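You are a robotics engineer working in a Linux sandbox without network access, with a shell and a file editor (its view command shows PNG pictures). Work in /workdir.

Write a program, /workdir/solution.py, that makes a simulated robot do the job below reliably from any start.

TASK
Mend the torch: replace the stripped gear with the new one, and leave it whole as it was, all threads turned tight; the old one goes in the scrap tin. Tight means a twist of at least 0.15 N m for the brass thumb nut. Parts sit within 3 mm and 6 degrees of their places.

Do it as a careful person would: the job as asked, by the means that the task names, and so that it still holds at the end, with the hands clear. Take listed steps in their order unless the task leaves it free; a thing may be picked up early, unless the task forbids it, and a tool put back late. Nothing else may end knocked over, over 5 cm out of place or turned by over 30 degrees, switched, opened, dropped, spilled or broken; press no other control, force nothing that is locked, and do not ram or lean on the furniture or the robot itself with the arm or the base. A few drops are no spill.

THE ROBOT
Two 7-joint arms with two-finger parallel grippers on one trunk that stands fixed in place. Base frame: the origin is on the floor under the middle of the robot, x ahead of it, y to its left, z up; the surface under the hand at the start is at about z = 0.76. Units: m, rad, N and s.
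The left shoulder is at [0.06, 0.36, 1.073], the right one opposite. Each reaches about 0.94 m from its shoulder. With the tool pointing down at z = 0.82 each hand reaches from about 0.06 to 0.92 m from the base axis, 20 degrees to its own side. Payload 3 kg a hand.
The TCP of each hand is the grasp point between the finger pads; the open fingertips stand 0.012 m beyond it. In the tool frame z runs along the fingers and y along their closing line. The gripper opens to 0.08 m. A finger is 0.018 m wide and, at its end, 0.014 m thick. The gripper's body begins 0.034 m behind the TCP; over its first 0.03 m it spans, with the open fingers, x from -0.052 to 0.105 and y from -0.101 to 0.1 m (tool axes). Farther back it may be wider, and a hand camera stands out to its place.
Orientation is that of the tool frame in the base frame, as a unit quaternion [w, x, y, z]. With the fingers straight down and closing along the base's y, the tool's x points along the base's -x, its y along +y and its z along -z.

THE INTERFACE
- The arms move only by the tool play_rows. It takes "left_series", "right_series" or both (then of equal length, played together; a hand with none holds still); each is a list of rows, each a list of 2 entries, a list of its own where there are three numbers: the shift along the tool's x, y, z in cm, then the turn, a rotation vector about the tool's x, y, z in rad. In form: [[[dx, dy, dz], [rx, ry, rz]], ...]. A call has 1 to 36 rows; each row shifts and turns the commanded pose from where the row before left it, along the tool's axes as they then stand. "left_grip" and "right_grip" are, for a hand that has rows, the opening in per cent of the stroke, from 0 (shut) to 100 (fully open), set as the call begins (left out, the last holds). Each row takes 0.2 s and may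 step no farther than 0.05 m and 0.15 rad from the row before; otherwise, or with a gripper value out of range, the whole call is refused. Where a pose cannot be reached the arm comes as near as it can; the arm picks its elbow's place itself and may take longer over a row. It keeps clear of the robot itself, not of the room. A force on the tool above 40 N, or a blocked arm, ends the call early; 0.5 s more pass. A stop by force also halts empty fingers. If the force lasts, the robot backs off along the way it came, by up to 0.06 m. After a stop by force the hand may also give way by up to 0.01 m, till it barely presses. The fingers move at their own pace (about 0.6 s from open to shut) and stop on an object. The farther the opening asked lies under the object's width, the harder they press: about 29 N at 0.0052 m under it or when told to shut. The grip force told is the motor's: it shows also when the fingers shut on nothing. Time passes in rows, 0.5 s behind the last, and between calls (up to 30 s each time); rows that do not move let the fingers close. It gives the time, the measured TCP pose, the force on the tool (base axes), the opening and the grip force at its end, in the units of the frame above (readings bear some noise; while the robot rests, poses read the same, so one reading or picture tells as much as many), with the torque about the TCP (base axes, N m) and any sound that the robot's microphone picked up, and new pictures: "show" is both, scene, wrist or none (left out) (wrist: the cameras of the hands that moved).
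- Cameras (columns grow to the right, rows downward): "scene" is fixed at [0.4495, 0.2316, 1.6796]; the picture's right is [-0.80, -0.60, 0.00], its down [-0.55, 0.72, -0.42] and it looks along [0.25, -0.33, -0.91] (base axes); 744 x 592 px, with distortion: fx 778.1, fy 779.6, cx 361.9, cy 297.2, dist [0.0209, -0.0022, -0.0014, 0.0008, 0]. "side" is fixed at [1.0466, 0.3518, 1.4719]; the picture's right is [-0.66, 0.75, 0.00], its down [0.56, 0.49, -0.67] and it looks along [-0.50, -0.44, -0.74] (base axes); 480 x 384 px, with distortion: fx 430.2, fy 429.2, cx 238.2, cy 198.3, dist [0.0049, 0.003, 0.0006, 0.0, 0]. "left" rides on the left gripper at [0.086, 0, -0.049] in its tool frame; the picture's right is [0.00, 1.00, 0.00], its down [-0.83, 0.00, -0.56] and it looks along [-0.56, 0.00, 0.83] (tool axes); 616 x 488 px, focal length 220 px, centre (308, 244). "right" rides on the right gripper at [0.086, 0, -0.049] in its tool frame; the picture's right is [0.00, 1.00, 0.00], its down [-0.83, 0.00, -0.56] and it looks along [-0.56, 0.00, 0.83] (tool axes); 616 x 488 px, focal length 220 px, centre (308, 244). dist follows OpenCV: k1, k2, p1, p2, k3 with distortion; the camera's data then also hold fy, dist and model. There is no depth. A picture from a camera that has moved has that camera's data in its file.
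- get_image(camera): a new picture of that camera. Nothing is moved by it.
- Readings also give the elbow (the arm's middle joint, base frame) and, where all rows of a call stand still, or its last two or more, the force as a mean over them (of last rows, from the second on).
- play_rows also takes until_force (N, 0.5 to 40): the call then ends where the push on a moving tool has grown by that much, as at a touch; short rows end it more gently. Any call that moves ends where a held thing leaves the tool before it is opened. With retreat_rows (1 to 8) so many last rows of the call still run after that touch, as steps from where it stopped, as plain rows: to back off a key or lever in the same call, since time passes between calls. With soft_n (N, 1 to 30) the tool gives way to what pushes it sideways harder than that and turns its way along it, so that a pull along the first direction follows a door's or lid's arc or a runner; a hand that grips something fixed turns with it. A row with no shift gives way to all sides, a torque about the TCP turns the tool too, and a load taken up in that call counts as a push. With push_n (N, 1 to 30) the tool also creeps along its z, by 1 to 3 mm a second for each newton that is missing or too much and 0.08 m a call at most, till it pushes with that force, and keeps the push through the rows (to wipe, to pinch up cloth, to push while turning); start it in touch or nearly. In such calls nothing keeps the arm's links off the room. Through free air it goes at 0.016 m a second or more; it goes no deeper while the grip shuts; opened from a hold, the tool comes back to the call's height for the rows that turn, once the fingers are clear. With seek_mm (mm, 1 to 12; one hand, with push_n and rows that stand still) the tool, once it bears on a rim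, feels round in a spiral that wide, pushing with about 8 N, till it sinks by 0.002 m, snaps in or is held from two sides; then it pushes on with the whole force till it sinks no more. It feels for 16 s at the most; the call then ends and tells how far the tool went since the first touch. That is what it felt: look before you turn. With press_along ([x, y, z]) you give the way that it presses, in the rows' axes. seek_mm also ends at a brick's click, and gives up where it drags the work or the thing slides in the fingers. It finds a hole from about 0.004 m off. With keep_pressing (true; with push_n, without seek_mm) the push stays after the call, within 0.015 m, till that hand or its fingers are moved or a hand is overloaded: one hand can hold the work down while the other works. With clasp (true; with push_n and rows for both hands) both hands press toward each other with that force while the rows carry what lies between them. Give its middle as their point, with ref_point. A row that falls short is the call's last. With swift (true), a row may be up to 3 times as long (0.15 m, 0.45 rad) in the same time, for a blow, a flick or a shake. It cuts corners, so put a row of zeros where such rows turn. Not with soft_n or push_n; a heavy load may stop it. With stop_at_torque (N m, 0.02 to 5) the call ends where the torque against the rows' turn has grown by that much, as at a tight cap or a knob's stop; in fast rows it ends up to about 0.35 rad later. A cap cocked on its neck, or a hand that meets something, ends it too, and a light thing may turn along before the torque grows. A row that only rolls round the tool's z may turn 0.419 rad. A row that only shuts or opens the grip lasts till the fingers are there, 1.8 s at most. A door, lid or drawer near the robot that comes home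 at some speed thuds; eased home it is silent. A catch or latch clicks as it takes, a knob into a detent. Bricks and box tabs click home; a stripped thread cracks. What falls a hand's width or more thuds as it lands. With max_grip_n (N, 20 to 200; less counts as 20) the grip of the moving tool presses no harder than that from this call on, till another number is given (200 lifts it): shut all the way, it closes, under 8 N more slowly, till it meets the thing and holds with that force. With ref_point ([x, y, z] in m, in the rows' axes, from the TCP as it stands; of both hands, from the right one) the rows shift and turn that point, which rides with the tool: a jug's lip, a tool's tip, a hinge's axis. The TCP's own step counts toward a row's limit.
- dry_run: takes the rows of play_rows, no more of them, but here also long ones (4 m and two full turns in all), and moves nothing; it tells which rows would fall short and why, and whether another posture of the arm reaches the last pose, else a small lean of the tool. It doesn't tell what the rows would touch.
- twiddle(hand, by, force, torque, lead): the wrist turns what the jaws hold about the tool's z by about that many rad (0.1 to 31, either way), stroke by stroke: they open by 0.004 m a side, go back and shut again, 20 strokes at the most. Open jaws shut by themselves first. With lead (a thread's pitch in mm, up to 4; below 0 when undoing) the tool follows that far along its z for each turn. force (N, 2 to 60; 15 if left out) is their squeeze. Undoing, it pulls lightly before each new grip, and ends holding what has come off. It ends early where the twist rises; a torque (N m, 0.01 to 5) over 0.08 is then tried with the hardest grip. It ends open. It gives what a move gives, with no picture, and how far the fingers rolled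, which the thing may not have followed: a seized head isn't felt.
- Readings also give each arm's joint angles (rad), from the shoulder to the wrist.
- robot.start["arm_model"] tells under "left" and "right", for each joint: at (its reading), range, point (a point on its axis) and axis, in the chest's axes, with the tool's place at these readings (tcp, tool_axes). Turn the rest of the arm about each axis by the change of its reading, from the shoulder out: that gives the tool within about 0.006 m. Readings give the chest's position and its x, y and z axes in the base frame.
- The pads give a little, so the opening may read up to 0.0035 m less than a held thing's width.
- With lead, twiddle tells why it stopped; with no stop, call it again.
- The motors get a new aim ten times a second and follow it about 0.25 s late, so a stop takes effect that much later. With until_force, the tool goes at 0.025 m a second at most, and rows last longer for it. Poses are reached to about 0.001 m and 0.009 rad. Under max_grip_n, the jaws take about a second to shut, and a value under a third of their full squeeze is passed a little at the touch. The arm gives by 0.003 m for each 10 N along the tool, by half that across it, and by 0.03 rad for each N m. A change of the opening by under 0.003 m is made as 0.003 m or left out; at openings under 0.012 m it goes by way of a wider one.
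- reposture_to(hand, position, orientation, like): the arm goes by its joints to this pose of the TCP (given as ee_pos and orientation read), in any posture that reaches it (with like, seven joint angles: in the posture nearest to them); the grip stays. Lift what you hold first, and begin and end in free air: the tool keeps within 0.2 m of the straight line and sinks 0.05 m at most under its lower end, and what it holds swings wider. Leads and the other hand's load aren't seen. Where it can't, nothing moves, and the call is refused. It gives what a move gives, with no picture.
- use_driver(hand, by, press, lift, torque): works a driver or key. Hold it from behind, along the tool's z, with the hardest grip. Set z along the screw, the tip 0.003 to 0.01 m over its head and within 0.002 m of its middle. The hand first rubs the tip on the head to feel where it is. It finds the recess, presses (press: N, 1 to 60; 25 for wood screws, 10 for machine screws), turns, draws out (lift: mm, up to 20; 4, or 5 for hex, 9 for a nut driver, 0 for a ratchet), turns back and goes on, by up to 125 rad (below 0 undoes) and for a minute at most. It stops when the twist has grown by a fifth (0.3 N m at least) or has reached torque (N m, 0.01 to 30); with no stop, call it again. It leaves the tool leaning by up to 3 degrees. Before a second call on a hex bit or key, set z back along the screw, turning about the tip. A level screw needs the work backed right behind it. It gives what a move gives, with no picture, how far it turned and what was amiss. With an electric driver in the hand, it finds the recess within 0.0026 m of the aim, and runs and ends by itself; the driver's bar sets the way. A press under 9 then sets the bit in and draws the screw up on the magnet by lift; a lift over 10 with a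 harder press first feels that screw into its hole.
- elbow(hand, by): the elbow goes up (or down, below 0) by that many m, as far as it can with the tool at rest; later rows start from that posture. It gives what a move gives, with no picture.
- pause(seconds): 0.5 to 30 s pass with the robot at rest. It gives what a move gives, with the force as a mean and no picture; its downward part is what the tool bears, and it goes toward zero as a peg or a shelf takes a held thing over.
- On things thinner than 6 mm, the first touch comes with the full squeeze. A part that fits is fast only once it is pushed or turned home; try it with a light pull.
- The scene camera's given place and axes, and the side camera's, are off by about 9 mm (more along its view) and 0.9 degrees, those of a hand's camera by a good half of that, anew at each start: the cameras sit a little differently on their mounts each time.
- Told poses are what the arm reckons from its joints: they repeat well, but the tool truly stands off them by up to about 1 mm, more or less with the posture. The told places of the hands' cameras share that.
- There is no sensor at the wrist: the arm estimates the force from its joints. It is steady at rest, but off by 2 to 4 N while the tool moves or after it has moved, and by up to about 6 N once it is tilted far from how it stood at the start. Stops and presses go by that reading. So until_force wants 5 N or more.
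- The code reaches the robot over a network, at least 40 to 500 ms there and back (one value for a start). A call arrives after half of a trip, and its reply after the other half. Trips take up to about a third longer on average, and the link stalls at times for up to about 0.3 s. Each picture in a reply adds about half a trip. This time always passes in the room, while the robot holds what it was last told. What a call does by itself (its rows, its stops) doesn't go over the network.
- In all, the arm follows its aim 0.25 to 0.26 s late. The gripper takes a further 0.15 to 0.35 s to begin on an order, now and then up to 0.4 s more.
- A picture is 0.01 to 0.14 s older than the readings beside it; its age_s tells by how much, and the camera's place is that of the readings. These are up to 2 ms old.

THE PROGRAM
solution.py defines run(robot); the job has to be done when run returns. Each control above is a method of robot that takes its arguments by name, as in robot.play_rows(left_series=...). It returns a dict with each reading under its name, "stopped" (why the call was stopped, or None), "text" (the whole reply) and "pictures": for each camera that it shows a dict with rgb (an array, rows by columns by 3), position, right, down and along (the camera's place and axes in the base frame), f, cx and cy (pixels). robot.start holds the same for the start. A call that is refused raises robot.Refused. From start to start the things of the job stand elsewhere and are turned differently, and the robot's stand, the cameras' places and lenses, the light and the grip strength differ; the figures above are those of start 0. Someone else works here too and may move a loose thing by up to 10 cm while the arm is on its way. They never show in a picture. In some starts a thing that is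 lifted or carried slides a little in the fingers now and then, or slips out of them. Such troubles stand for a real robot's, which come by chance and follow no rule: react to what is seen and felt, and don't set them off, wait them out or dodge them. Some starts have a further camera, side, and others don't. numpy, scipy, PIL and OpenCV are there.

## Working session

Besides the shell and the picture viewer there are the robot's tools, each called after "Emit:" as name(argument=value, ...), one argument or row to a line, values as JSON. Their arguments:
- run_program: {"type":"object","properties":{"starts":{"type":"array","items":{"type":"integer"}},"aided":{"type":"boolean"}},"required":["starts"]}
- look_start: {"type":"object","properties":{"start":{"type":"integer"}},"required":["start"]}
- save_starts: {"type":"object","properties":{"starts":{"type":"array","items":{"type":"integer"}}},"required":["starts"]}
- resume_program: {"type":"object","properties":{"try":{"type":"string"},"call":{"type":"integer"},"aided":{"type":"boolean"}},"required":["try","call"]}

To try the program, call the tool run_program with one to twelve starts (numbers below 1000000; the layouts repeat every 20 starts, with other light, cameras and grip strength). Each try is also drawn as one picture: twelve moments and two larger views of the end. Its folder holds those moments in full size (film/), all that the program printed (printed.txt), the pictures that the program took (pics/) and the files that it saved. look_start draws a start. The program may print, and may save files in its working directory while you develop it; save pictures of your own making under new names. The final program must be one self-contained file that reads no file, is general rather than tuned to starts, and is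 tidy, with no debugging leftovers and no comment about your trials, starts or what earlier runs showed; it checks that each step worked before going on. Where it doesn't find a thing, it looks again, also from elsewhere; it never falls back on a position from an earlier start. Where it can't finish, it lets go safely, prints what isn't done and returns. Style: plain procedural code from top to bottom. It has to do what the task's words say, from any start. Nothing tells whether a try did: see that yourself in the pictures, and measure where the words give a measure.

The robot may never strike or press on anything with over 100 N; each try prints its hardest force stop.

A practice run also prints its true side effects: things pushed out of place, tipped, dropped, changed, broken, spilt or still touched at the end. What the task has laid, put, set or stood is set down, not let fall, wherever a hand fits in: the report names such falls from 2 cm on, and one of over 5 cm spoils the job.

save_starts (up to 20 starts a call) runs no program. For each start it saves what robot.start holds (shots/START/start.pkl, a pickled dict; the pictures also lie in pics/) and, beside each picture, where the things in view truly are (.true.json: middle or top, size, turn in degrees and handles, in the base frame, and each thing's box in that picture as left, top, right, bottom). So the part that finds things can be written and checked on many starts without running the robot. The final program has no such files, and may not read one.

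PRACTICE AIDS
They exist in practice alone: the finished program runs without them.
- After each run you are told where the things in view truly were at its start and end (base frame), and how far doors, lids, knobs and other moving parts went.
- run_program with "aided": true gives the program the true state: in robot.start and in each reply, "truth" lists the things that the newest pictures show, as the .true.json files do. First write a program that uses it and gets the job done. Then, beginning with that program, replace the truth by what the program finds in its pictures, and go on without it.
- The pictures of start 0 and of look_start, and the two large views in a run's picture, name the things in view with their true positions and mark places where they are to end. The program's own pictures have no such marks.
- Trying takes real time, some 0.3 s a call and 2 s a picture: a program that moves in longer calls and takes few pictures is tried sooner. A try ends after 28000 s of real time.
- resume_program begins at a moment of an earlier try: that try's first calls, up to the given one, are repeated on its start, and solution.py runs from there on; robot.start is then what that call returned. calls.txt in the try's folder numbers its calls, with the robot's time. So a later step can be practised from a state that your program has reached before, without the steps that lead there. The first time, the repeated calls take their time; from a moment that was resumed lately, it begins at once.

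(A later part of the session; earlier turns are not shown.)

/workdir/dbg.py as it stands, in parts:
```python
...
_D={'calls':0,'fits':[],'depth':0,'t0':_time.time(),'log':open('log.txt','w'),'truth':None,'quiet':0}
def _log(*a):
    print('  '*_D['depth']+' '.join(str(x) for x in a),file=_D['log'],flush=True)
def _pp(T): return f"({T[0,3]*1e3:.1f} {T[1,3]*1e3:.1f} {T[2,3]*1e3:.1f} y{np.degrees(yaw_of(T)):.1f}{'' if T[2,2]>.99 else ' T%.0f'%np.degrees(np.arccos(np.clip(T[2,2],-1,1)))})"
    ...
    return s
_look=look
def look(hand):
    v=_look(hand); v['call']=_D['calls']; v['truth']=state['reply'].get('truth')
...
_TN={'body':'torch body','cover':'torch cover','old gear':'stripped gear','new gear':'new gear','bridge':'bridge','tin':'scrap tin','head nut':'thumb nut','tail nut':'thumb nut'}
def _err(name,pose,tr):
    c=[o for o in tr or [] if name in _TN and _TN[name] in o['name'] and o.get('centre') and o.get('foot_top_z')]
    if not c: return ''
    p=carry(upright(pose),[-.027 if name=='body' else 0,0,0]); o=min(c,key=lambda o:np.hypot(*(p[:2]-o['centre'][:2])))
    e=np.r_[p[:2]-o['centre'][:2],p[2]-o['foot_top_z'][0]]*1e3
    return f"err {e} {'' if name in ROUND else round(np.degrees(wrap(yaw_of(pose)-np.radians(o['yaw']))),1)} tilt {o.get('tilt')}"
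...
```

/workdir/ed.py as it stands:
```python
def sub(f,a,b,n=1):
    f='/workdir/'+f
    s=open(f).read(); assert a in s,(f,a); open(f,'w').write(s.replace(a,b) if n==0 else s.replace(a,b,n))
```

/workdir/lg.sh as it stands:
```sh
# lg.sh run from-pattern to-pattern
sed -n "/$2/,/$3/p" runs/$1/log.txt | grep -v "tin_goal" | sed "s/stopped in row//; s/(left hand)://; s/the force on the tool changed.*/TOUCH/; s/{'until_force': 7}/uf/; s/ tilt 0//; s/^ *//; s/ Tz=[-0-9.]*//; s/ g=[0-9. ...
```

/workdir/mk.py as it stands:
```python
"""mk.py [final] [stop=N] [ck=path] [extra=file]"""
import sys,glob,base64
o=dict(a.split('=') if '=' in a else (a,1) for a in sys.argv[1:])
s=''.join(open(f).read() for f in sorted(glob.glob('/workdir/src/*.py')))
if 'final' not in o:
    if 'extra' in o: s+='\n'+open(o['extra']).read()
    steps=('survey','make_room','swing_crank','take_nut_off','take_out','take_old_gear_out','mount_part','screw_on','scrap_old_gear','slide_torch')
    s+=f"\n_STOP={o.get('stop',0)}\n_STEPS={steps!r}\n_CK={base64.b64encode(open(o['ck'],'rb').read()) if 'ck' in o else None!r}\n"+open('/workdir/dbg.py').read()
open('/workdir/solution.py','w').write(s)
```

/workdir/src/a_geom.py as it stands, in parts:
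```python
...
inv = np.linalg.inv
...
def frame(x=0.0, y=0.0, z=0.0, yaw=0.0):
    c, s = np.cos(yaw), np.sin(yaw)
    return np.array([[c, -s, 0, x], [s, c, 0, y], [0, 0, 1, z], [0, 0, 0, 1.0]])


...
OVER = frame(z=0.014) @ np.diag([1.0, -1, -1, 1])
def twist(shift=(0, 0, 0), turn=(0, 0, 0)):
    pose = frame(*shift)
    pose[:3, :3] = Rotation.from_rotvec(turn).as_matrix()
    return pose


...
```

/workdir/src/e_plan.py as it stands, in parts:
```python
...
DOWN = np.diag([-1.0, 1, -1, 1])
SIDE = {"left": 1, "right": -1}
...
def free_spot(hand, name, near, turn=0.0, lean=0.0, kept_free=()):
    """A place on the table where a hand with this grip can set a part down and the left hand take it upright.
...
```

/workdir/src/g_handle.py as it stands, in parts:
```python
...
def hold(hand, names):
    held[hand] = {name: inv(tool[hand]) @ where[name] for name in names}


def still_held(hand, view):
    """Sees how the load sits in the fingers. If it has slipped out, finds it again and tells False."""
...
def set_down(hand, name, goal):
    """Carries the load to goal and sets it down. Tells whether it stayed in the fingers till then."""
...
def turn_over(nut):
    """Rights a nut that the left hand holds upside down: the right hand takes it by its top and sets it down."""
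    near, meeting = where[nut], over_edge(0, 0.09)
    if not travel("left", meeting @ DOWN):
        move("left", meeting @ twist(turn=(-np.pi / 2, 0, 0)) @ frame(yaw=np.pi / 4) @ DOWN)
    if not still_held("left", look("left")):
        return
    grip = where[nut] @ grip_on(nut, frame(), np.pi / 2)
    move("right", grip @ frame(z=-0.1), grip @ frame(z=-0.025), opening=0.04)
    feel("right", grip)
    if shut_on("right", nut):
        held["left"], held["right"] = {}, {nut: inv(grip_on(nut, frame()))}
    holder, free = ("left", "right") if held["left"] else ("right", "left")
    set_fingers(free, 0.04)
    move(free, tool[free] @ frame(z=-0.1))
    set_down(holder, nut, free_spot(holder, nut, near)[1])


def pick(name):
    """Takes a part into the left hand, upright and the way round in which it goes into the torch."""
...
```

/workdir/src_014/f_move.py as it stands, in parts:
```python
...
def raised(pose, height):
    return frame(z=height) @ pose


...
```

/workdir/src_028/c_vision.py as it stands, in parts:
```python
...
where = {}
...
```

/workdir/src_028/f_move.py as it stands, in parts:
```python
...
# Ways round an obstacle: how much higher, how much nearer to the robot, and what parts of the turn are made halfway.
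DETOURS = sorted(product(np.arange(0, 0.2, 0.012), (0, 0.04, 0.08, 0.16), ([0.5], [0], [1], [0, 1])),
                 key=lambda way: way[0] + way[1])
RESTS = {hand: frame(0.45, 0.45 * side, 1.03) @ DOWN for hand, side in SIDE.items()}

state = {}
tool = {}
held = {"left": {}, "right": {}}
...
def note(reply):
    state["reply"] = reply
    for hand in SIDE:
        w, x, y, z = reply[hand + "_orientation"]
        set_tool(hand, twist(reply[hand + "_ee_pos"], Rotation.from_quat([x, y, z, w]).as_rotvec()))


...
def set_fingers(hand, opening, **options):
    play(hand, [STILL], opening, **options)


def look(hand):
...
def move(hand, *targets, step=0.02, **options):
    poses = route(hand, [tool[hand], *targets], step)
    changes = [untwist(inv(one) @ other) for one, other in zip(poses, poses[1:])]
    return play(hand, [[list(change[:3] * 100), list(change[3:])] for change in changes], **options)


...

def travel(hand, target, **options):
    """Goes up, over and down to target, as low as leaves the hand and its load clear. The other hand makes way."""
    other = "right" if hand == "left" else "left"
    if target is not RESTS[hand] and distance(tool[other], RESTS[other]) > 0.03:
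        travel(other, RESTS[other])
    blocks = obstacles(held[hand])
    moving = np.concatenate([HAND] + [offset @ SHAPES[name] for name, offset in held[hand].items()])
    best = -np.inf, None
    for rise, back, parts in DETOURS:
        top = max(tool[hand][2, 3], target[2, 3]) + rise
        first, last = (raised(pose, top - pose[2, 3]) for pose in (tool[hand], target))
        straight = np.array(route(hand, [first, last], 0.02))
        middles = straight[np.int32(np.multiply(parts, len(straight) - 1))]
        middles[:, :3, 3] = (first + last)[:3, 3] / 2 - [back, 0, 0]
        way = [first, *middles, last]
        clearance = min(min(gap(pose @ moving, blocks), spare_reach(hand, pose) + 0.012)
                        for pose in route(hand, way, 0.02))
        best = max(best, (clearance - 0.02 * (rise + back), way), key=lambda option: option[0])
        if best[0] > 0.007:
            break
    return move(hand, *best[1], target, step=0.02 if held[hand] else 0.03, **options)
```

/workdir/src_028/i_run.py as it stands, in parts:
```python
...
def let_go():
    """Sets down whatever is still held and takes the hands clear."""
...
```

```bash
cd /workdir && bash lg.sh 023_start21 "> scrap_old" "ZZZ" 130 | grep -v "^fit.*nut q=0.[0-4]" | head -90 | awk '!/^fit/ || $3!=p {print} {p=$3}'; cat runs/023_start21/printed.txt
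```

```text
> scrap_old_gear
> bring_near old gear (932.6 -139.9 759.7 y48.9)
> free_spot left old gear (932.6 -139.9 759.7 y48.9) 0.7854 0 []
< free_spot [0.0100, (727.1 -51.9 760.0 y0.0)] 1s
> grasp left old gear 0.7854 0
#631 [1185] l n=16 0.024 (818.2 448.2 831.0 y-45.5) F=[1.2, 1.1, 0.0] w=0.0243 
fit@632 old gear q=0.99 (816.8 448.5 760.0 y-90.2) d=[-0.4 0.1 -0. 0. -0.1 -0. ] err [-0.2 0.5 -0. ] 
#633 [1187] l n=3 (816.6 448.6 812.3 y-45.0) F=[0.4, 1.5, -1.4] w=0.0243 
#634 [1190] l n=8 uf (816.7 448.4 781.8 y-45.5) F=[-0.5, 0.2, -0.2] w=0.0243 
#635 [1191] l n=1 0 g20 (816.7 448.4 781.8 y-45.5) F=[-0.5, 0.2, -0.2] w=0.0116 
< grasp True 13s
> lift left old gear
#636 [1193] l n=5 (816.1 448.2 801.5 y-45.5) F=[0.6, 1.7, -2.0] w=0.0116 
look@637 held old gear err [-0.3 0.4 -0.3] w=0.0116
fit@637 old gear q=0.64 (816.7 448.4 779.1 y-90.2) d=[ 0. -0. -0.6 0.1 4.4 -0. ] err [-0.3 0.4 -0.9] 
< lift True 6s
> set_down left old gear (727.1 -51.9 760.0 y0.0)
#638 [1203] l n=36 (728.3 -52.3 811.4 y44.8) F=[0.7, -0.1, -1.1] w=0.0116 
look@639 held old gear err [ 0.3 1.1 -0.5] w=0.0116
fit@639 old gear q=0.50 (728.3 -51.8 789.5 y0.1) d=[-0. 0. -0. 0. 1.6 -0. ] err [ 0.3 1.2 -0.5] 
#640 [1206] l n=8 uf (727.6 -52.5 781.5 y44.8) F=[0.2, 2.3, 2.0] w=0.0116 
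#641 [1207] l n=1 0.024 (727.5 -52.3 780.4 y44.8) F=[0.4, 2.2, -0.8] w=0.0238 
#642 [1209] l n=5 (727.0 -52.2 830.3 y44.8) F=[0.0, 3.1, -1.2] w=0.0238 
< set_down True 23s
< bring_near True 42s
> grasp right old gear 5.2360 -0.7000
#643 [1215] l n=28 (449.7 449.9 1030.3 y-0.1) F=[-0.5, 0.8, 0.0] w=0.0238 
#644 [1221] r n=26 0.024 (731.5 -59.0 832.3 y-59.8) F=[-0.7, -0.4, 1.3] w=0.024 
fit@645 old gear q=0.94 (727.3 -53.8 760.0 y0.1) d=[-0.1 -1.6 -0. 0. 0. -0. ] err [ 0.3 0.2 -0. ] 
#646 [1223] r n=3 (731.6 -60.5 813.4 y-59.8) F=[-0.1, -0.5, 1.1] w=0.024 
#647 [1226] r n=8 uf (731.7 -60.3 783.1 y-59.8) F=[-1.3, -0.8, 1.6] w=0.024 
#648 [1227] r n=1 0 g20 (732.0 -60.8 783.4 y-59.9) F=[-1.3, 1.3, 2.1] w=0.0108 
< grasp True 19s
> lift right old gear
#649 [1229] r n=5 (731.7 -60.7 803.1 y-59.9) F=[-1.0, -0.5, 0.1] w=0.0108 
look@650 held old gear err [-1.2 -0.1 -0.2] w=0.0108
fit@650 old gear q=0.83 (726.8 -54.1 781.1 y0.1) d=[ 0. -0. 1.3 0. 4.5 -0. ] err [-1.2 -0.1 1.1] 
< lift True 6s
> put_in_tin right 5.2360 -0.7000
#652 [1240] r n=53 (661.4 -102.6 836.8 y12.6) F=[-0.1, 0.9, 1.6] w=0.0108 ['right hand out of reach, approached as far as the arm 
look@653 held old gear err [-0.3 -0.8 1.6] w=0.0108
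fit@653 old gear q=0.74 (653.8 -104.8 814.9 y72.5) d=[ 0. -0. 0.3 0.1 1.2 0. ] err [-0.2 -0.8 1.9] 
look@654 held old gear err [-0.3 -0.9 1.8] w=0.0108
fit@654 tin q=0.00 (932.6 -139.9 760.0 y48.9) d=[ 0. 0. 0. 0. 0. -0.] err [6.6 0.1 0. ] -0.1
> search [view] [tin]
< search [(0.0 0.0 0.0 y0.0), 0.0000] 0s
#655 [1246] r n=16 (658.8 -103.8 927.3 y12.6) F=[-1.0, 1.8, 2.0] w=0.0108 ['right hand out of reach, approached as far as the arm 
look@656 held old gear err [-0.1 -0.1 1.1] w=0.0108
> search [view] [tin]
< search [(0.0 0.0 0.0 y0.0), 0.0000] 1s
#657 [1251] r n=11 (657.1 -104.4 945.0 y12.6) F=[1.4, 1.5, 0.2] w=0.0108 ['right hand out of reach, approached as far as the arm c
look@658 held old gear err [ 0.1 -0.5 2.1] w=0.0108
> search [view] [tin]
< search [(0.0 0.0 0.0 y0.0), 0.0000] 1s
#659 [1255] r n=12 (654.8 -105.8 963.0 y12.6) F=[1.0, 2.6, 0.5] w=0.0108 ['right hand out of reach, approached as far as the arm c
look@660 held old gear err [-0.2 -0.1 1.9] w=0.0108
> search [view] [tin]
< search [(0.0 0.0 0.0 y0.0), 0.0000] 1s
#661 [1261] r n=13 (653.8 -105.9 973.5 y12.6) F=[1.7, 2.2, 0.3] w=0.0108 ['right hand out of reach, approached as far as the arm c
look@662 held old gear err [-0.2 -0.6 2.1] w=0.0108
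> search [view] [tin]
< search [(0.0 0.0 0.0 y0.0), 0.0000] 1s
#663 [1268] r n=17 (652.0 -106.9 993.3 y12.4) F=[0.4, 1.1, 1.0] w=0.0108 ['right hand out of reach, approached as far as the arm c
look@664 held old gear err [ 0.1 -0.4 1.9] w=0.0108
> search [view] [tin]
< search [(0.0 0.0 0.0 y0.0), 0.0000] 1s
#665 [1274] r n=8 (750.9 -139.7 1000.5 y0.0) F=[-0.8, 0.6, 1.5] w=0.0108 
look@666 held old gear err [ 4.5 -0.3 16.4] tilt 40 w=0.0108
> search [view] [tin]
< search [(931.6 -140.2 760.0 y49.3), 1.0000] 0s
#667 [1279] r n=16 (676.4 -109.5 1000.0 y10.3) F=[-0.9, 1.1, 1.8] w=0.0108 ['right hand out of reach, approached as far as the arm
> set_down right old gear (925.8 -141.6 764.0 y-120.0)
#669 [1292] r n=37 (917.0 -140.5 815.9 y-179.6) F=[-0.2, -1.9, 1.6] w=0.0108 
look@670 held old gear err [-0.2 0.6 2.1] tilt 1 w=0.0108
fit@670 old gear q=0.74 (924.8 -140.4 790.5 y-119.9) d=[-0. -0. -2.6 -0.1 0.7 0. ] err [-0.2 0.6 -0.5] tilt 1
#671 [1295] r n=8 uf (918.3 -141.9 787.6 y-179.7) F=[-0.8, -1.9, 5.7] w=0.0108 
#672 [1296] r n=1 0.024 (918.3 -141.8 786.2 y-179.7) F=[-0.8, -1.6, 3.7] w=0.0238 
#673 [1298] r n=5 (918.0 -140.7 836.0 y-179.8) F=[-0.4, -1.7, 1.0] w=0.0238 
< set_down True 32s
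fit@674 old gear q=0.85 (925.6 -141.2 764.0 y-119.8) d=[ 0.3 -0.9 -0. -0.1 0. 0. ] err [-0.4 0.8 -0. ] 
< put_in_tin True 145s
< scrap_old_gear None 213s
ck19 scrap_old_gear call 674 t=1299 real=2995
> slide_torch (811.3 110.7 760.0 y-92.1) 0.0150
> grasp left head nut 2.8896
#675 [1306] r n=33 (450.5 -450.0 1032.4 y0.1) F=[-0.7, 0.4, 1.8] w=0.0238 
#676 [1312] l n=23 0.032 (779.0 180.0 877.8 y-0.1) F=[0.7, 0.7, -1.4] w=0.0316 
Done.
```

```bash
cd /workdir && python3 - <<'E'
from ed import sub
sub('src/f_move.py','(0, 0.04, 0.08, 0.16)','(0, 0.04, 0.08, 0.16, 0.24)')
E
cat > x2.py <<'E'
def run(robot):
    state["robot"] = robot
    note(robot.start)
    rng = np.random.default_rng(int(abs(where["body"][0,3])*1e5))
    name = NAME
    try:
        for i in range(COUNT):
            pick(name)
            spot = free_spot("left", name, where["body"] @ frame(rng.uniform(-.2,.2), rng.uniform(-.1,.1)))[1]
            goal = raised(spot @ inv(held["left"][name]), rng.uniform(.07, .1))
            travel("left", goal)
            if not still_held("left", look("left")): continue
            move("left", frame(0, rng.choice([-.06,.06]), 0) @ goal, opening=0.04, step=0.015)
            move("left", goal, opening=0)
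            v = look("left")
            print(i, [(o['centre'], o.get('tilt')) for o in v['truth'] if _TN[name] in o['name'] and o['centre'][2] < .81], end=' ')
            still_held("left", v)
            print('->', _pp(where[name]), _err(name, where[name], _D['truth']))
        pick(name)
    except (Stuck, robot.Refused) as trouble:
        print("Not done:", trouble)
    let_go()
NAME, COUNT = "tail nut", 8
E
grep "^ck[1-5] " runs/028_start6[03]/log.txt; python3 mk.py ck=runs/028_start60/ck4.pkl extra=x2.py
```

```text
runs/028_start60/log.txt:ck1 survey  call 17 t=40 real=113
runs/028_start60/log.txt:ck2 make_room  call 53 t=114 real=204
runs/028_start60/log.txt:ck3 swing_crank  call 67 t=140 real=241
runs/028_start60/log.txt:ck4 take_nut_off tail nut call 144 t=294 real=508
runs/028_start60/log.txt:ck5 slide_torch  call 153 t=308 real=525
runs/028_start63/log.txt:ck1 survey  call 17 t=39 real=64
runs/028_start63/log.txt:ck2 make_room  call 17 t=39 real=73
runs/028_start63/log.txt:ck3 swing_crank  call 31 t=76 real=122
runs/028_start63/log.txt:ck4 take_nut_off tail nut call 108 t=223 real=390
runs/028_start63/log.txt:ck5 slide_torch  call 108 t=223 real=390
```

Emit:
resume_program(
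  try="028_start60",
  call=144,
  aided=true,
)

```text
start 60: the program ran to its end; ended at 647 s after 202 calls; force stops 0; side effects: none; picture: runs/030_start60/film.png
truly, at the start (base frame, m): torch body middle [0.712, 0.036, 0.792], turned -77.0 degrees; new gear middle [0.607, 0.0, 0.769], turned -3.0 degrees; torch cover middle [0.719, 0.01, 0.798], turned -77.0 degrees; brass thumb nut middle [0.705, 0.068, 0.818], turned -77.0 degrees; brass thumb nut middle [0.737, -0.068, 0.818], turned -77.0 degrees; torch crank middle [0.728, -0.031, 0.842], turned -77.0 degrees; scrap top [0.673, -0.212, 0.764], turned -117.0 degrees; leaflet middle [0.883, 0.05, 0.905], turned -93.0 degrees; scrap tin middle [0.673, -0.212, 0.771], turned -117.0 degrees; dial middle [0.92, 0.37, 0.808], turned to 0.0 degrees (shut 0.0, open 355.0); kitchen timer middle [0.92, 0.37, 0.777], turned -110.0 degrees
truly, at the end (base frame, m): torch body middle [0.703, 0.035, 0.792], turned -84.0 degrees; new gear middle [0.607, 0.0, 0.769], turned -3.0 degrees; torch cover middle [0.705, 0.008, 0.798], turned -84.0 degrees; brass thumb nut middle [0.699, 0.068, 0.818], turned -84.0 degrees; brass thumb nut middle [0.643, 0.217, 0.767], turned -67.0 degrees; torch crank middle [0.723, -0.015, 0.842], turned 12.0 degrees; scrap top [0.673, -0.212, 0.764], turned -117.0 degrees; scrap tin middle [0.673, -0.212, 0.771], turned -117.0 degrees
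truly, parts that move: dial turns from 0 (shut) to 355 (open) degrees: 0 at the start, 0 to 0 on the way, 0 at the end
0 [([0.626, -0.096, 0.767], 0)] -> (625.6 -96.7 760.0 y30.2) err [-0.4 -0.7  0. ]  tilt 0
1 [([0.732, 0.215, 0.767], 0)] -> (731.9 213.8 760.0 y29.9) err [-0.1 -1.2  0. ]  tilt 0
2 [([0.627, -0.113, 0.767], 0)] -> (626.1 -113.6 760.0 y30.2) err [-0.9 -0.6 -0. ]  tilt 0
3 [([0.627, -0.102, 0.767], 0)] -> (627.0 -102.3 760.0 y29.7) err [-0.  -0.3  0. ]  tilt 0
4 [([0.628, -0.1, 0.767], 0)] -> (627.1 -101.1 760.0 y29.7) err [-0.9 -1.1  0. ]  tilt 0
5 [([0.629, 0.23, 0.767], 0)] -> (629.2 229.3 760.0 y-30.2) err [ 0.2 -0.7  0. ]  tilt 0
6 [([0.642, 0.204, 0.767], 0)] -> (642.2 202.2 760.0 y-60.1) err [ 0.2 -1.8  0. ]  tilt 0
7 [([0.642, 0.202, 0.767], 0)] -> (642.5 200.1 760.0 y-60.3) err [ 0.5 -1.9  0. ]  tilt 0
```

```bash
cd /workdir && python3 - <<'E'
from ed import sub
sub('x2.py','''            move("left", frame(0, rng.choice([-.06,.06]), 0) @ goal, opening=0.04, step=0.015)
''','''            move("left", raised(goal, .02) @ twist(turn=(0, rng.uniform(.25,.7), 0)))
            set_fingers("left", .04)
''')
sub('x2.py',"where[\"body\"] @ frame(rng.uniform(-.2,.2), rng.uniform(-.1,.1))","where['table'] @ frame(.14, -rng.uniform(.15,.6))")
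E
python3 mk.py ck=runs/028_start60/ck4.pkl extra=x2.py
```

```text
(no output)
```

Emit:
resume_program(
  try="028_start60",
  call=144,
  aided=true,
)

```text
start 60: the program ran to its end; ended at 453 s after 34 calls; force stops 0; side effects: wt nut1 on the floor; picture: runs/031_start60/film.png
truly, at the start (base frame, m): torch body middle [0.712, 0.036, 0.792], turned -77.0 degrees; new gear middle [0.607, 0.0, 0.769], turned -3.0 degrees; torch cover middle [0.719, 0.01, 0.798], turned -77.0 degrees; brass thumb nut middle [0.705, 0.068, 0.818], turned -77.0 degrees; brass thumb nut middle [0.737, -0.068, 0.818], turned -77.0 degrees; torch crank middle [0.728, -0.031, 0.842], turned -77.0 degrees; scrap top [0.673, -0.212, 0.764], turned -117.0 degrees; leaflet middle [0.883, 0.05, 0.905], turned -93.0 degrees; scrap tin middle [0.673, -0.212, 0.771], turned -117.0 degrees; dial middle [0.92, 0.37, 0.808], turned to 0.0 degrees (shut 0.0, open 355.0); kitchen timer middle [0.92, 0.37, 0.777], turned -110.0 degrees
truly, at the end (base frame, m): torch body middle [0.703, 0.035, 0.792], turned -84.0 degrees; new gear middle [0.607, 0.0, 0.769], turned -3.0 degrees; torch cover middle [0.705, 0.008, 0.798], turned -84.0 degrees; brass thumb nut middle [0.699, 0.068, 0.818], turned -84.0 degrees; brass thumb nut middle [1.323, 0.131, 0.007], turned 119.0 degrees; torch crank middle [0.723, -0.015, 0.842], turned 12.0 degrees; scrap top [0.673, -0.212, 0.764], turned -117.0 degrees; scrap tin middle [0.673, -0.212, 0.771], turned -117.0 degrees
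truly, parts that move: dial turns from 0 (shut) to 355 (open) degrees: 0 at the start, 0 to 0 on the way, 0 at the end
0 [([1.315, 0.096, 0.013], 71)] Not done: the tail nut is nowhere to be seen
```

```bash
cd /workdir && cat > x3.py <<'E'
def run(robot):
    state["robot"] = robot
    note(robot.start)
    name = "tail nut"
    try:
        for i in range(3):
            pick(name)
            print(i, _err(name, where[name], _D['truth']))
            where[name] = where[name] @ OVER
            hold("left", [name])
            turn_over(name)
        pick(name)
        print(_err(name, where[name], _D['truth']))
    except (Stuck, robot.Refused) as trouble:
        print("Not done:", trouble)
    let_go()
E
python3 mk.py ck=runs/028_start60/ck4.pkl extra=x3.py
```

```text
(no output)
```

Emit:
resume_program(
  try="028_start60",
  call=144,
  aided=true,
)

```text
start 60: the program ran to its end; ended at 458 s after 66 calls; force stops 0; side effects: wt nut1 on the floor; picture: runs/032_start60/film.png
truly, at the start (base frame, m): torch body middle [0.712, 0.036, 0.792], turned -77.0 degrees; new gear middle [0.607, 0.0, 0.769], turned -3.0 degrees; torch cover middle [0.719, 0.01, 0.798], turned -77.0 degrees; brass thumb nut middle [0.705, 0.068, 0.818], turned -77.0 degrees; brass thumb nut middle [0.737, -0.068, 0.818], turned -77.0 degrees; torch crank middle [0.728, -0.031, 0.842], turned -77.0 degrees; scrap top [0.673, -0.212, 0.764], turned -117.0 degrees; leaflet middle [0.883, 0.05, 0.905], turned -93.0 degrees; scrap tin middle [0.673, -0.212, 0.771], turned -117.0 degrees; dial middle [0.92, 0.37, 0.808], turned to 0.0 degrees (shut 0.0, open 355.0); kitchen timer middle [0.92, 0.37, 0.777], turned -110.0 degrees
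truly, at the end (base frame, m): torch body middle [0.703, 0.035, 0.792], turned -84.0 degrees; new gear middle [0.607, 0.0, 0.769], turned -3.0 degrees; torch cover middle [0.705, 0.008, 0.798], turned -84.0 degrees; brass thumb nut middle [0.699, 0.068, 0.818], turned -84.0 degrees; brass thumb nut middle [2.355, -0.335, 0.019], turned -131.0 degrees; torch crank middle [0.723, -0.015, 0.842], turned 12.0 degrees; scrap top [0.673, -0.212, 0.764], turned -117.0 degrees; leaflet middle [0.883, 0.05, 0.905], turned -93.0 degrees; scrap tin middle [0.673, -0.212, 0.771], turned -117.0 degrees
truly, parts that move: dial turns from 0 (shut) to 355 (open) degrees: 0 at the start, 0 to 0 on the way, 0 at the end
0 err [ 0.8 -1.5 -0.4]  tilt 0
Not done: something is in the way of the tail nut
```

```bash
cd /workdir && grep "q=\[\|turn_over\|STOP" runs/032_start60/log.txt | sed 's/F=.*q=\[/ q=[/; s/^ *//' | cut -c1-190 | head -70
```

```text
#145 [298] l n=17 0.032  (718.0 296.2 827.4 y-45.0)  q=[-0.   0.7  0.1  1.8 -0.1  0.7 -0.6]  
> turn_over tail nut
#152 [313] l n=28   (671.9 0.8 999.9 y-0.2)  q=[ 0.4  0.6  0.2  1.4 -0.1  1.1  0.6]  
#153 [317] l n=14   (672.4 0.1 1001.2 y-0.3 T90)  q=[-0.3  0.7  0.7  1.8  1.5  1.1 -0.1]  
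#155 [323] r n=24 0.04  (673.0 -46.6 1001.3 y1.0 T90)  q=[ 0.4  0.6 -0.2  1.8  1.8  1.5 -1.6]  
#160 [335] l n=17   (450.0 449.6 1029.2 y0.0)  q=[-0.7 -0.4  0.4  2.6  0.2  1.  -0.4]  
#162 [348] r n=53   (614.0 196.3 807.1 y179.5)  q=[ 0.9  1.2 -0.2  0.9  0.2  1.1 -2.4]  
#164 [352] r n=8  {'until_force': 7} (613.0 196.8 777.5 y-179.9) F=[0.2, -0.2, 1.6] Tz=0.01 w=0.0228 g=39.0 STOP: stopped in row 8 (right hand): the force on the tool changed by as much as w
#167 [362] r n=34   (449.9 -449.1 1030.5 y0.0)  q=[ 0.4 -0.5 -0.6  2.6 -0.3  1.   0. ]  
#168 [368] l n=20 0.032  (613.1 196.8 827.6 y-44.7)  q=[-0.3  0.5  0.5  2.1 -0.5  0.6 -0.2]  
#170 [378] l n=21 0.032  (694.4 211.1 828.7 y90.0 T17)  q=[-0.1  0.6  0.3  1.8  0.2  0.6  1.5]  
#182 [401] l n=27 0.032  (688.1 216.8 827.4 y-90.1)  q=[-0.4  0.8  0.6  1.8 -0.6  0.8 -1. ]  
> turn_over tail nut
#189 [415] l n=25   (672.2 0.2 999.7 y-0.3)  q=[ 0.1  0.6  0.5  1.4 -0.3  1.2  0.7]  
#190 [419] l n=14   (671.3 -0.1 1000.4 y0.2 T90)  q=[-0.7  1.2  1.2  1.8  0.9  0.7  0.1]  
#192 [425] r n=24 0.04  (672.0 -46.5 999.5 y-0.1 T90)  q=[ 2.3 -1.3 -1.8  1.9  0.7  0.6 -1.3]  
#197 [437] l n=18   (449.0 450.0 1029.8 y0.2)  q=[-2.5  0.6  2.3  2.6 -0.5  1.1  0.2]  
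#199 [444] r n=53   (571.3 85.9 987.7 y80.1 T55)  q=[ 2.9 -1.4 -1.6  1.3 -0.5  1.5 -0.7]  ['right hand out of reach, approached as far as the arm can: row 2 (row 2: joint 1 at its end (1 is 
#202 [447] r n=62  {'until_force': 7} (572.3 84.9 985.6 y80.4 T55)  q=[ 2.9 -1.5 -1.6  1.3 -0.5  1.5 -0.7]  ['right hand out of reach, approached as far as the arm can: row 1 (row 1: joint 1
#205 [452] r n=31   (572.4 84.8 985.7 y80.3 T55)  q=[ 2.9 -1.5 -1.6  1.3 -0.5  1.5 -0.7]  ['right hand out of reach, approached as far as the arm can: row 2 (row 2: joint 1 at its end (1 is 
#208 [455] r n=61  {'until_force': 7} (573.2 84.0 984.6 y80.3 T55)  q=[ 2.9 -1.5 -1.6  1.3 -0.5  1.5 -0.7]  ['right hand out of reach, approached as far as the arm can: row 1 (row 1: joint 1
#210 [457] r n=23   (573.8 82.9 1007.3 y80.5 T54)  q=[ 2.9 -1.4 -1.6  1.3 -0.5  1.5 -0.7]  ['right hand out of reach, approached as far as the arm can: row 2 (row 2: joint 1 at its end (1 is
```

```bash
cd /workdir && python3 - <<'E'
from ed import sub
sub('src/f_move.py','''RESTS = {hand: frame(0.45, 0.45 * side, 1.03) @ DOWN for hand, side in SIDE.items()}
''','''RESTS = {hand: frame(0.45, 0.45 * side, 1.03) @ DOWN for hand, side in SIDE.items()}
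EASY_POSTURE = [0, 0.3, 0, 2, 0, 1, 0]
''')
sub('src/f_move.py','''def travel(hand, target, **options):''','''def sweep(hand, target):
    """Goes through free air by the joints, which also unwinds the arm."""
    x, y, z, w = Rotation.from_matrix(target[:3, :3]).as_quat()
    note(state["robot"].reposture_to(hand=hand, position=list(target[:3, 3]), orientation=[w, x, y, z], like=EASY_POSTURE))


def travel(hand, target, **options):''')
sub('src/f_move.py','''        travel(other, RESTS[other])
''','''        travel(other, RESTS[other])
        sweep(other, RESTS[other])
''')
sub('src/g_handle.py','''        move("left", meeting @ twist(turn=(-np.pi / 2, 0, 0)) @ frame(yaw=np.pi / 4) @ DOWN)
''','''        sweep("left", meeting @ twist(turn=(-np.pi / 2, 0, 0)) @ frame(yaw=np.pi / 4) @ DOWN)
''')
sub('src/g_handle.py','''    move("right", grip @ frame(z=-0.1), grip @ frame(z=-0.025), opening=0.04)
''','''    sweep("right", grip @ frame(z=-0.12))
    move("right", grip @ frame(z=-0.025), opening=0.04)
''')
sub('src/g_handle.py','''    move(free, tool[free] @ frame(z=-0.1))
''','''    move(free, tool[free] @ frame(z=-0.12))
    sweep(free, RESTS[free])
    sweep(holder, meeting @ DOWN)
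''')
sub('dbg.py','''_look=look
''','''_sweep=sweep
def sweep(hand,t):
    _D['calls']+=1; _sweep(hand,t); r=state['reply']
    _log(f"#{_D['calls']} [{r['clock']:.0f}] {hand[0]} n=1 sweep {_pp(tool[hand]@DOWN)} q={np.round(r[hand+'_joint angles'],1)}",'STOP: '+str(r['stopped']) if r['stopped'] else '')
_look=look
''')
E
python3 mk.py ck=runs/028_start60/ck4.pkl extra=x3.py
```

```text
(no output)
```

Emit:
resume_program(
  try="028_start60",
  call=144,
  aided=true,
)

```text
start 60: the program ran to its end; ended at 785 s after 208 calls; force stops 0; side effects: none; picture: runs/033_start60/film.png
truly, at the start (base frame, m): torch body middle [0.712, 0.036, 0.792], turned -77.0 degrees; new gear middle [0.607, 0.0, 0.769], turned -3.0 degrees; torch cover middle [0.719, 0.01, 0.798], turned -77.0 degrees; brass thumb nut middle [0.705, 0.068, 0.818], turned -77.0 degrees; brass thumb nut middle [0.737, -0.068, 0.818], turned -77.0 degrees; torch crank middle [0.728, -0.031, 0.842], turned -77.0 degrees; scrap top [0.673, -0.212, 0.764], turned -117.0 degrees; leaflet middle [0.883, 0.05, 0.905], turned -93.0 degrees; scrap tin middle [0.673, -0.212, 0.771], turned -117.0 degrees; dial middle [0.92, 0.37, 0.808], turned to 0.0 degrees (shut 0.0, open 355.0); kitchen timer middle [0.92, 0.37, 0.777], turned -110.0 degrees
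truly, at the end (base frame, m): torch body middle [0.703, 0.035, 0.792], turned -84.0 degrees; new gear middle [0.607, 0.0, 0.769], turned -3.0 degrees; torch cover middle [0.705, 0.008, 0.798], turned -84.0 degrees; brass thumb nut middle [0.699, 0.068, 0.818], turned -84.0 degrees; brass thumb nut middle [0.628, 0.217, 0.767], turned 119.0 degrees; torch crank middle [0.723, -0.015, 0.842], turned 12.0 degrees; scrap top [0.673, -0.212, 0.764], turned -117.0 degrees; scrap tin middle [0.673, -0.212, 0.771], turned -117.0 degrees
truly, parts that move: dial turns from 0 (shut) to 355 (open) degrees: 0 at the start, 0 to 0 on the way, 0 at the end
0 err [ 0.4 -1.5  0.2]  tilt 0
1 err [ 0.5 -0.8  0.2]  tilt 0
2 err [-0.2 -0.9 -0. ]  tilt 0
err [ 0.4 -1.1  0.2]  tilt 0
```

```bash
cd /workdir && grep "q=\[\|turn_over\|STOP" runs/033_start60/log.txt | sed 's/F=.*q=\[/ q=[/; s/^ *//; s/  */ /g' | cut -c1-130 | grep "sweep\|turn_over\|STOP" | head -50
```

```text
> turn_over tail nut
#153 [316] l n=1 sweep (672.2 0.0 999.7 y-0.1 T90) q=[-0.5 1. 1.1 1.8 1.2 0.8 0. ] 
#155 [322] r n=1 sweep (673.0 -140.9 999.7 y0.4 T90) q=[-0.9 1.1 1.2 1.9 0.8 0.9 -1.4] 
#161 [333] l n=1 sweep (449.9 450.1 1029.8 y-0.3) q=[-0.2 -0.4 -0. 2.6 0. 0.9 -0.2] 
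#162 [337] r n=1 sweep (672.2 0.0 1000.2 y0.0) q=[ 0.5 0.6 0. 1.4 -0. 1.1 0.5] 
#165 [349] r n=8 {'until_force': 7} (613.6 195.6 777.7 y179.9) F=[-1.1, -0.2, 2.3] Tz=0.16 w=0.0236 g=39.0 STOP: stopped in row 8 
#169 [361] r n=1 sweep (449.7 -449.6 1030.3 y0.2) q=[-0.2 -0.4 0. 2.6 0. 0.9 -0.2] 
#181 [386] l n=9 {'until_force': 7} (702.2 218.5 779.1 y89.9 T17) F=[1.7, 0.6, 1.5] Tz=0.04 w=0.0232 g=39.7 STOP: stopped in row 9
> turn_over tail nut
#192 [412] l n=1 sweep (672.0 0.4 999.9 y-0.3 T90) q=[-0.5 1. 1.1 1.8 1.2 0.8 0. ] 
#194 [417] r n=1 sweep (672.6 -140.8 1000.5 y0.6 T90) q=[-0.9 1.1 1.2 1.9 0.8 0.9 -1.4] 
#200 [428] l n=1 sweep (449.4 449.9 1030.1 y0.0) q=[-0.2 -0.4 -0. 2.6 -0. 0.9 -0.2] 
#201 [432] r n=1 sweep (671.9 -0.2 1000.1 y-0.2) q=[ 0.5 0.6 0. 1.4 -0. 1.1 0.5] 
#204 [444] r n=8 {'until_force': 7} (612.5 196.5 777.7 y-179.8) F=[-1.1, -0.6, 1.7] Tz=0.07 w=0.0238 g=39.3 STOP: stopped in row 8
#208 [456] r n=1 sweep (449.9 -449.9 1030.2 y-0.1) q=[-0.2 -0.4 -0. 2.6 0. 0.9 -0.2] 
> turn_over tail nut
#217 [478] l n=1 sweep (672.5 0.5 999.9 y-0.1 T90) q=[-0.5 1. 1.1 1.8 1.2 0.8 0. ] 
#219 [483] r n=1 sweep (672.1 -141.3 998.1 y-0.8 T91) q=[-0.9 1.1 1.2 1.9 0.8 0.9 -1.4] 
#225 [494] l n=1 sweep (450.2 449.5 1030.3 y0.3) q=[-0.2 -0.4 -0. 2.6 -0. 0.9 -0.2] 
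#226 [498] r n=1 sweep (672.2 -0.1 999.7 y-0.1) q=[ 0.5 0.6 0. 1.4 -0. 1.1 0.5] 
#233 [522] r n=1 sweep (449.6 -449.8 1029.8 y0.2) q=[-0.2 -0.4 0. 2.6 0. 0.9 -0.2] 
#241 [536] l n=5 (612.0 196.8 795.2 y-44.7) F=[0.4, -0.2, 0.7] Tz=-0.13 w=0.0 g=29.6 STOP: stopped in row 5 (left hand): the held 
> turn_over tail nut
#256 [562] l n=1 sweep (672.2 0.4 999.8 y0.3 T90) q=[-0.5 1. 1.1 1.8 1.2 0.8 0. ] 
#258 [567] r n=1 sweep (673.1 -140.8 999.1 y-0.7 T90) q=[-0.9 1.1 1.2 1.9 0.8 0.9 -1.4] 
#264 [578] l n=1 sweep (449.2 450.1 1029.6 y-0.1) q=[-0.2 -0.4 -0. 2.6 -0. 0.9 -0.2] 
#265 [582] r n=1 sweep (671.8 -0.1 999.5 y-0.2) q=[ 0.5 0.6 0. 1.4 -0. 1.1 0.5] 
#272 [605] r n=1 sweep (449.8 -449.8 1030.0 y0.1) q=[-0.2 -0.4 0. 2.6 0. 0.9 -0.2] 
> turn_over tail nut
#281 [627] l n=1 sweep (672.0 -0.2 1000.0 y0.4 T90) q=[-0.5 1. 1.1 1.8 1.2 0.8 0. ] 
#283 [632] r n=1 sweep (672.8 -140.9 999.8 y-0.4 T90) q=[-0.9 1.1 1.2 1.9 0.8 0.9 -1.4] 
#289 [643] l n=1 sweep (449.9 449.8 1029.9 y0.0) q=[-0.2 -0.4 -0. 2.6 0. 0.9 -0.2] 
#290 [647] r n=1 sweep (672.1 0.4 999.3 y-0.1) q=[ 0.5 0.6 0. 1.4 -0. 1.1 0.5] 
#297 [671] r n=1 sweep (449.9 -450.4 1029.7 y0.2) q=[-0.2 -0.4 0. 2.6 0. 0.9 -0.2] 
#306 [686] l n=1 {'show': 'wrist'} (612.1 196.7 797.6 y-45.2) F=[1.6, -0.8, 1.4] Tz=-0.1 w=0.0 g=31.0 STOP: stopped in row 1 (left
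> turn_over tail nut
#320 [712] l n=1 sweep (672.1 -0.3 999.7 y-0.1 T90) q=[-0.5 1. 1.1 1.8 1.2 0.8 0. ] 
#322 [716] r n=1 sweep (672.0 -141.5 999.0 y0.0 T90) q=[-0.9 1.1 1.2 1.9 0.8 0.9 -1.4] 
#328 [727] l n=1 sweep (449.6 450.2 1029.9 y-0.2) q=[-0.2 -0.4 -0. 2.6 0. 0.9 -0.2] 
#329 [731] r n=1 sweep (672.6 -0.4 999.9 y-0.1) q=[ 0.5 0.6 0. 1.4 -0. 1.1 0.5] 
#336 [754] r n=1 sweep (450.2 -449.8 1029.6 y0.3) q=[-0.2 -0.4 -0. 2.6 -0. 0.9 -0.2] 
```

```bash
cd /workdir && grep -B4 -A3 "left the tool" runs/033_start60/log.txt | sed 's/^ *//; s/  */ /g' | cut -c1-150; grep "^ *look@" runs/033_start60/log.txt | sed 's/^ *//; s/  */ /g' | grep "tilt 1[78]"
```

```text
#239 [534] l n=8 {'until_force': 7} (611.5 197.0 777.0 y-44.7) F=[0.9, -1.1, 2.8] Tz=0.17 w=0.032 g=0.1 
#240 [535] l n=1 0 {'max_grip_n': 36} (611.6 197.0 777.2 y-44.7) F=[1.0, -1.1, 2.9] Tz=0.15 w=0.0228 g=39.0 
< grasp True 5s
> lift left tail nut
#241 [536] l n=5 (612.0 196.8 795.2 y-44.7) F=[0.4, -0.2, 0.7] Tz=-0.13 w=0.0 g=29.6 STOP: stopped in row 5 (left hand): the held thing left the tool;
look@242 held tail nut err [ 0.3 -0.8 18. ] tilt 180 w=0.0
#243 [539] l n=1 0.032 (612.0 196.8 795.2 y-44.7) F=[0.6, -0.1, 0.4] Tz=-0.14 w=0.032 g=0.0 
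> find left tail nut
--
#304 [684] l n=1 0 {'max_grip_n': 36} (612.3 196.5 777.9 y-45.2) F=[2.1, 0.1, 3.4] Tz=0.12 w=0.0228 g=38.6 
< grasp True 5s
> lift left tail nut
#305 [686] l n=5 (612.1 196.8 797.5 y-45.2) F=[1.6, -0.8, 0.9] Tz=-0.09 w=0.0236 g=1.1 
#306 [686] l n=1 {'show': 'wrist'} (612.1 196.7 797.6 y-45.2) F=[1.6, -0.8, 1.4] Tz=-0.1 w=0.0 g=31.0 STOP: stopped in row 1 (left hand): the held thi
look@306 held tail nut w=0.0
#307 [688] l n=1 0.032 (612.1 196.7 797.6 y-45.2) F=[1.6, -0.8, 1.4] Tz=-0.09 w=0.032 g=0.0 
> find left tail nut
look@164 held tail nut err [-0.8 -0.2 0.5] tilt 180 w=0.0236
look@178 held tail nut err [ 0.5 -1.3 0.4] tilt 180 w=0.0232
look@180 held tail nut err [ 0.5 -1.1 0.8] tilt 180 w=0.0232
look@190 held tail nut err [-0.4 -1.4 0.6] tilt 180 w=0.0232
look@228 held tail nut err [ 0. -0. 0.8] tilt 180 w=0.0236
look@242 held tail nut err [ 0.3 -0.8 18. ] tilt 180 w=0.0
look@254 held tail nut err [-0.8 -1.6 0.7] tilt 180 w=0.0228
look@292 held tail nut err [-0.4 -0.2 0.2] tilt 179 w=0.0236
look@318 held tail nut err [-0.1 0.2 0.3] tilt 180 w=0.0228
```

```bash
cd /workdir && python3 - <<'E'
from ed import sub
sub('src/g_handle.py','''    if not travel("left", meeting @ DOWN):
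        sweep("left", meeting @ twist(turn=(-np.pi / 2, 0, 0)) @ frame(yaw=np.pi / 4) @ DOWN)
    if not still_held("left", look("left")):
        return
''','''    travel("left", meeting @ DOWN)
    if not still_held("left", look("left")):
        return
    sweep("left", meeting @ twist(turn=(-np.pi / 2, 0, 0)) @ frame(yaw=np.pi / 4) @ DOWN)
''')
sub('src/g_handle.py','''    set_down(holder, nut, free_spot(holder, nut, near)[1])
''','''    if still_held(holder, look(holder)):
        set_down(holder, nut, free_spot(holder, nut, near)[1])
''')
E
cat mock.py | head -70; python3 mk.py ck=runs/028_start62/ck10.pkl
```

```text
"""kinematic mock: perfect vision, checks reach / clearance along every row"""
import sys,glob,pickle,time
src=''.join(open(f).read() for f in sorted(glob.glob('/workdir/src/*.py')))
def trial(W,verbose=False,tag=''):
    G={}; exec(compile(src,'solution','exec'),G); np=G['np']; globals().update({k:G[k] for k in('frame','twist','inv','gap','yaw_of')})
    where,tool,held=G['where'],G['tool'],G['held']; out=[]; wd={'left':.03,'right':.03}; S={'worst':(1,''),'reach':(1,''),'calls':0,'rows':0,'looks':0,'top':0}; stack=[]
    def survey(): where.update(W)
    def play(hand,rows,opening=None,**o):
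        S['calls']+=1; S['rows']+=len(rows)
        if opening is not None: wd[hand]=opening
        for sh,tu in rows:
            assert np.linalg.norm(sh)<=5 and (np.linalg.norm(tu)<=.15 or (np.linalg.norm(sh)+abs(tu[0])+abs(tu[1])==0 and abs(tu[2])<=.419)),(sh,tu)
            G['set_tool'](hand,tool[hand]@twist(np.array(sh)/100,tu))
            r=G['spare_reach'](hand,tool[hand]); S['reach']=min(S['reach'],(r,'/'.join(stack)))
            if held[hand]: S['top']=max(S['top'],min(where[n][2,3] for n in held[hand])-.76)
            for n in where:
                if n in held[hand] or n=='table': continue
                g=gap(tool[hand]@(G['HAND'] if 'travel' in stack or n=='leaflet' else G['HAND'][6:]),G['bulk']([n]))
                if held[hand] and 'travel' in stack: g=min(g,gap(G['bulk'](held[hand]),G['bulk']([n])))
                if n not in G['torch'] or 'travel' in stack or g<.002: S['worst']=min(S['worst'],(g,n+' '+'/'.join(stack)))
        if 'stop_at_torque' in o and abs(rows[0][1][2])<.1: return 'torque'
    def look(hand): S['looks']+=1; return {'opening':wd[hand]}
    def shut_on(hand,name): wd[hand]=G['GRIPS'][name][3]*1e-3; S['calls']+=1; return True
    G.update(survey=survey,play=play,look=look,shut_on=shut_on,width=lambda h:wd[h],note=lambda r:None,fit=lambda v,n,g,*a:(where['body']@G['SEATS'][n[0]] if n[0] in G['torch'] and n[0]!='crank' else where[n[0]],1.),print=lambda *a:out.append(' '.join(map(str,a))))
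    G['drags_torch']=lambda nut,way,most,**o: not any(x.startswith('unscrew') for x in stack)
    pp=lambda T:f"({T[0,3]:.3f},{T[1,3]:.3f},{np.degrees(yaw_of(T)):.0f})"
    def wrapf(n):
        f=G[n]
        def g(*a,**k):
            stack.append(n+''.join(':'+x for x in a if isinstance(x,str))); t=time.time()
            try: r=f(*a,**k)
            finally: stack.pop()
            if n=='free_spot' and 'later_spots' not in stack: out.append(f"{a[0][0]}:{a[1]}{pp(r[1]) if r[1] is not None else None}{r[0]*1e3:.0f}"+(f"/{time.time()-t:.0f}s" if time.time()-t>2 else ''))
            if n=='best_torch_place': out.append('shift'+str(((r-where['body'])[:2,3]*1e3).round())+'%.0fdeg '%np.degrees(yaw_of(inv(where['body'])@r))+'%.0f'%(1e3*min(G['room']('left',p,G['obstacles'](G['torch']+['new gear'])) for p in G['work_poses'](r)[:8])))
            if n=='stroke_limits' and a[0] not in S: S[a[0]]=1; out.append('%.1f'%(r[1]-r[0]))
            if n=='put_in_tin': out.append('TIN %s %.0f'%(a[0][0],1e3*G['tin_goal'](*a)[0]))
            if n=='grasp' and (a[0]=='right' or len(a)>3 and a[3]): out.append(f'[{a[0]} {a[1]} {a[3]}]')
            return r
        G[n]=g
    for n in('travel','free_spot','best_torch_place','stroke_limits','grasp','set_down','insert','unscrew','tighten','lift','slide_torch','swing_crank','bring_near','scrap_old_gear','later_spots','put_in_tin'): wrapf(n)
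    tool.update(G['RESTS'])
    class R: start=None; Refused=KeyboardInterrupt
    t=time.time(); G['run'](R)
    print(tag,' '.join(out),f"\n     gap {S['worst'][0]*1e3:.0f} {S['worst'][1]}; reach {S['reach'][0]*1e3:.0f} {S['reach'][1]}; calls {S['calls']} looks {S['looks']} rows {S['rows']} top {S['top']:.3f} {time.time()-t:.0f}s",flush=True)
if __name__=='__main__':
    L=pickle.load(open('layouts.pkl','rb'))
    for s in sys.argv[1:] or L: trial(L[int(s)],tag=str(s))
```

Emit:
resume_program(
  try="028_start62",
  call=246,
  aided=true,
)

```text
start 62: the program ran to its end; ended at 1248 s after 456 calls; force stops 0; side effects: none; picture: runs/034_start62/film.png
truly, at the start (base frame, m): torch body middle [0.648, 0.189, 0.792], turned -119.0 degrees; new gear middle [0.723, 0.025, 0.769], turned -107.0 degrees; torch cover middle [0.635, 0.165, 0.798], turned -119.0 degrees; brass thumb nut middle [0.664, 0.218, 0.818], turned -119.0 degrees; brass thumb nut middle [0.597, 0.095, 0.818], turned -119.0 degrees; torch crank middle [0.615, 0.128, 0.842], turned -119.0 degrees; scrap top [0.683, -0.077, 0.764], turned -73.0 degrees; scrap tin middle [0.683, -0.077, 0.771], turned -73.0 degrees; leaflet middle [0.831, 0.187, 0.905], turned -89.0 degrees
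truly, at the end (base frame, m): torch body middle [0.647, 0.179, 0.792], turned -105.0 degrees; new gear middle [0.642, 0.162, 0.781], turned 146.0 degrees; torch cover middle [0.639, 0.152, 0.798], turned -105.0 degrees; brass thumb nut middle [0.655, 0.211, 0.818], turned -154.0 degrees; brass thumb nut middle [0.618, 0.077, 0.818], turned 123.0 degrees; torch crank middle [0.628, 0.113, 0.842], turned -106.0 degrees; stripped gear middle [0.678, -0.074, 0.773], turned -14.0 degrees; scrap top [0.683, -0.077, 0.764], turned -73.0 degrees
truly, parts that move: dial turns from 0 (shut) to 355 (open) degrees: 0 at the start, 0 to 0 on the way, 0 at the end
Done.
```

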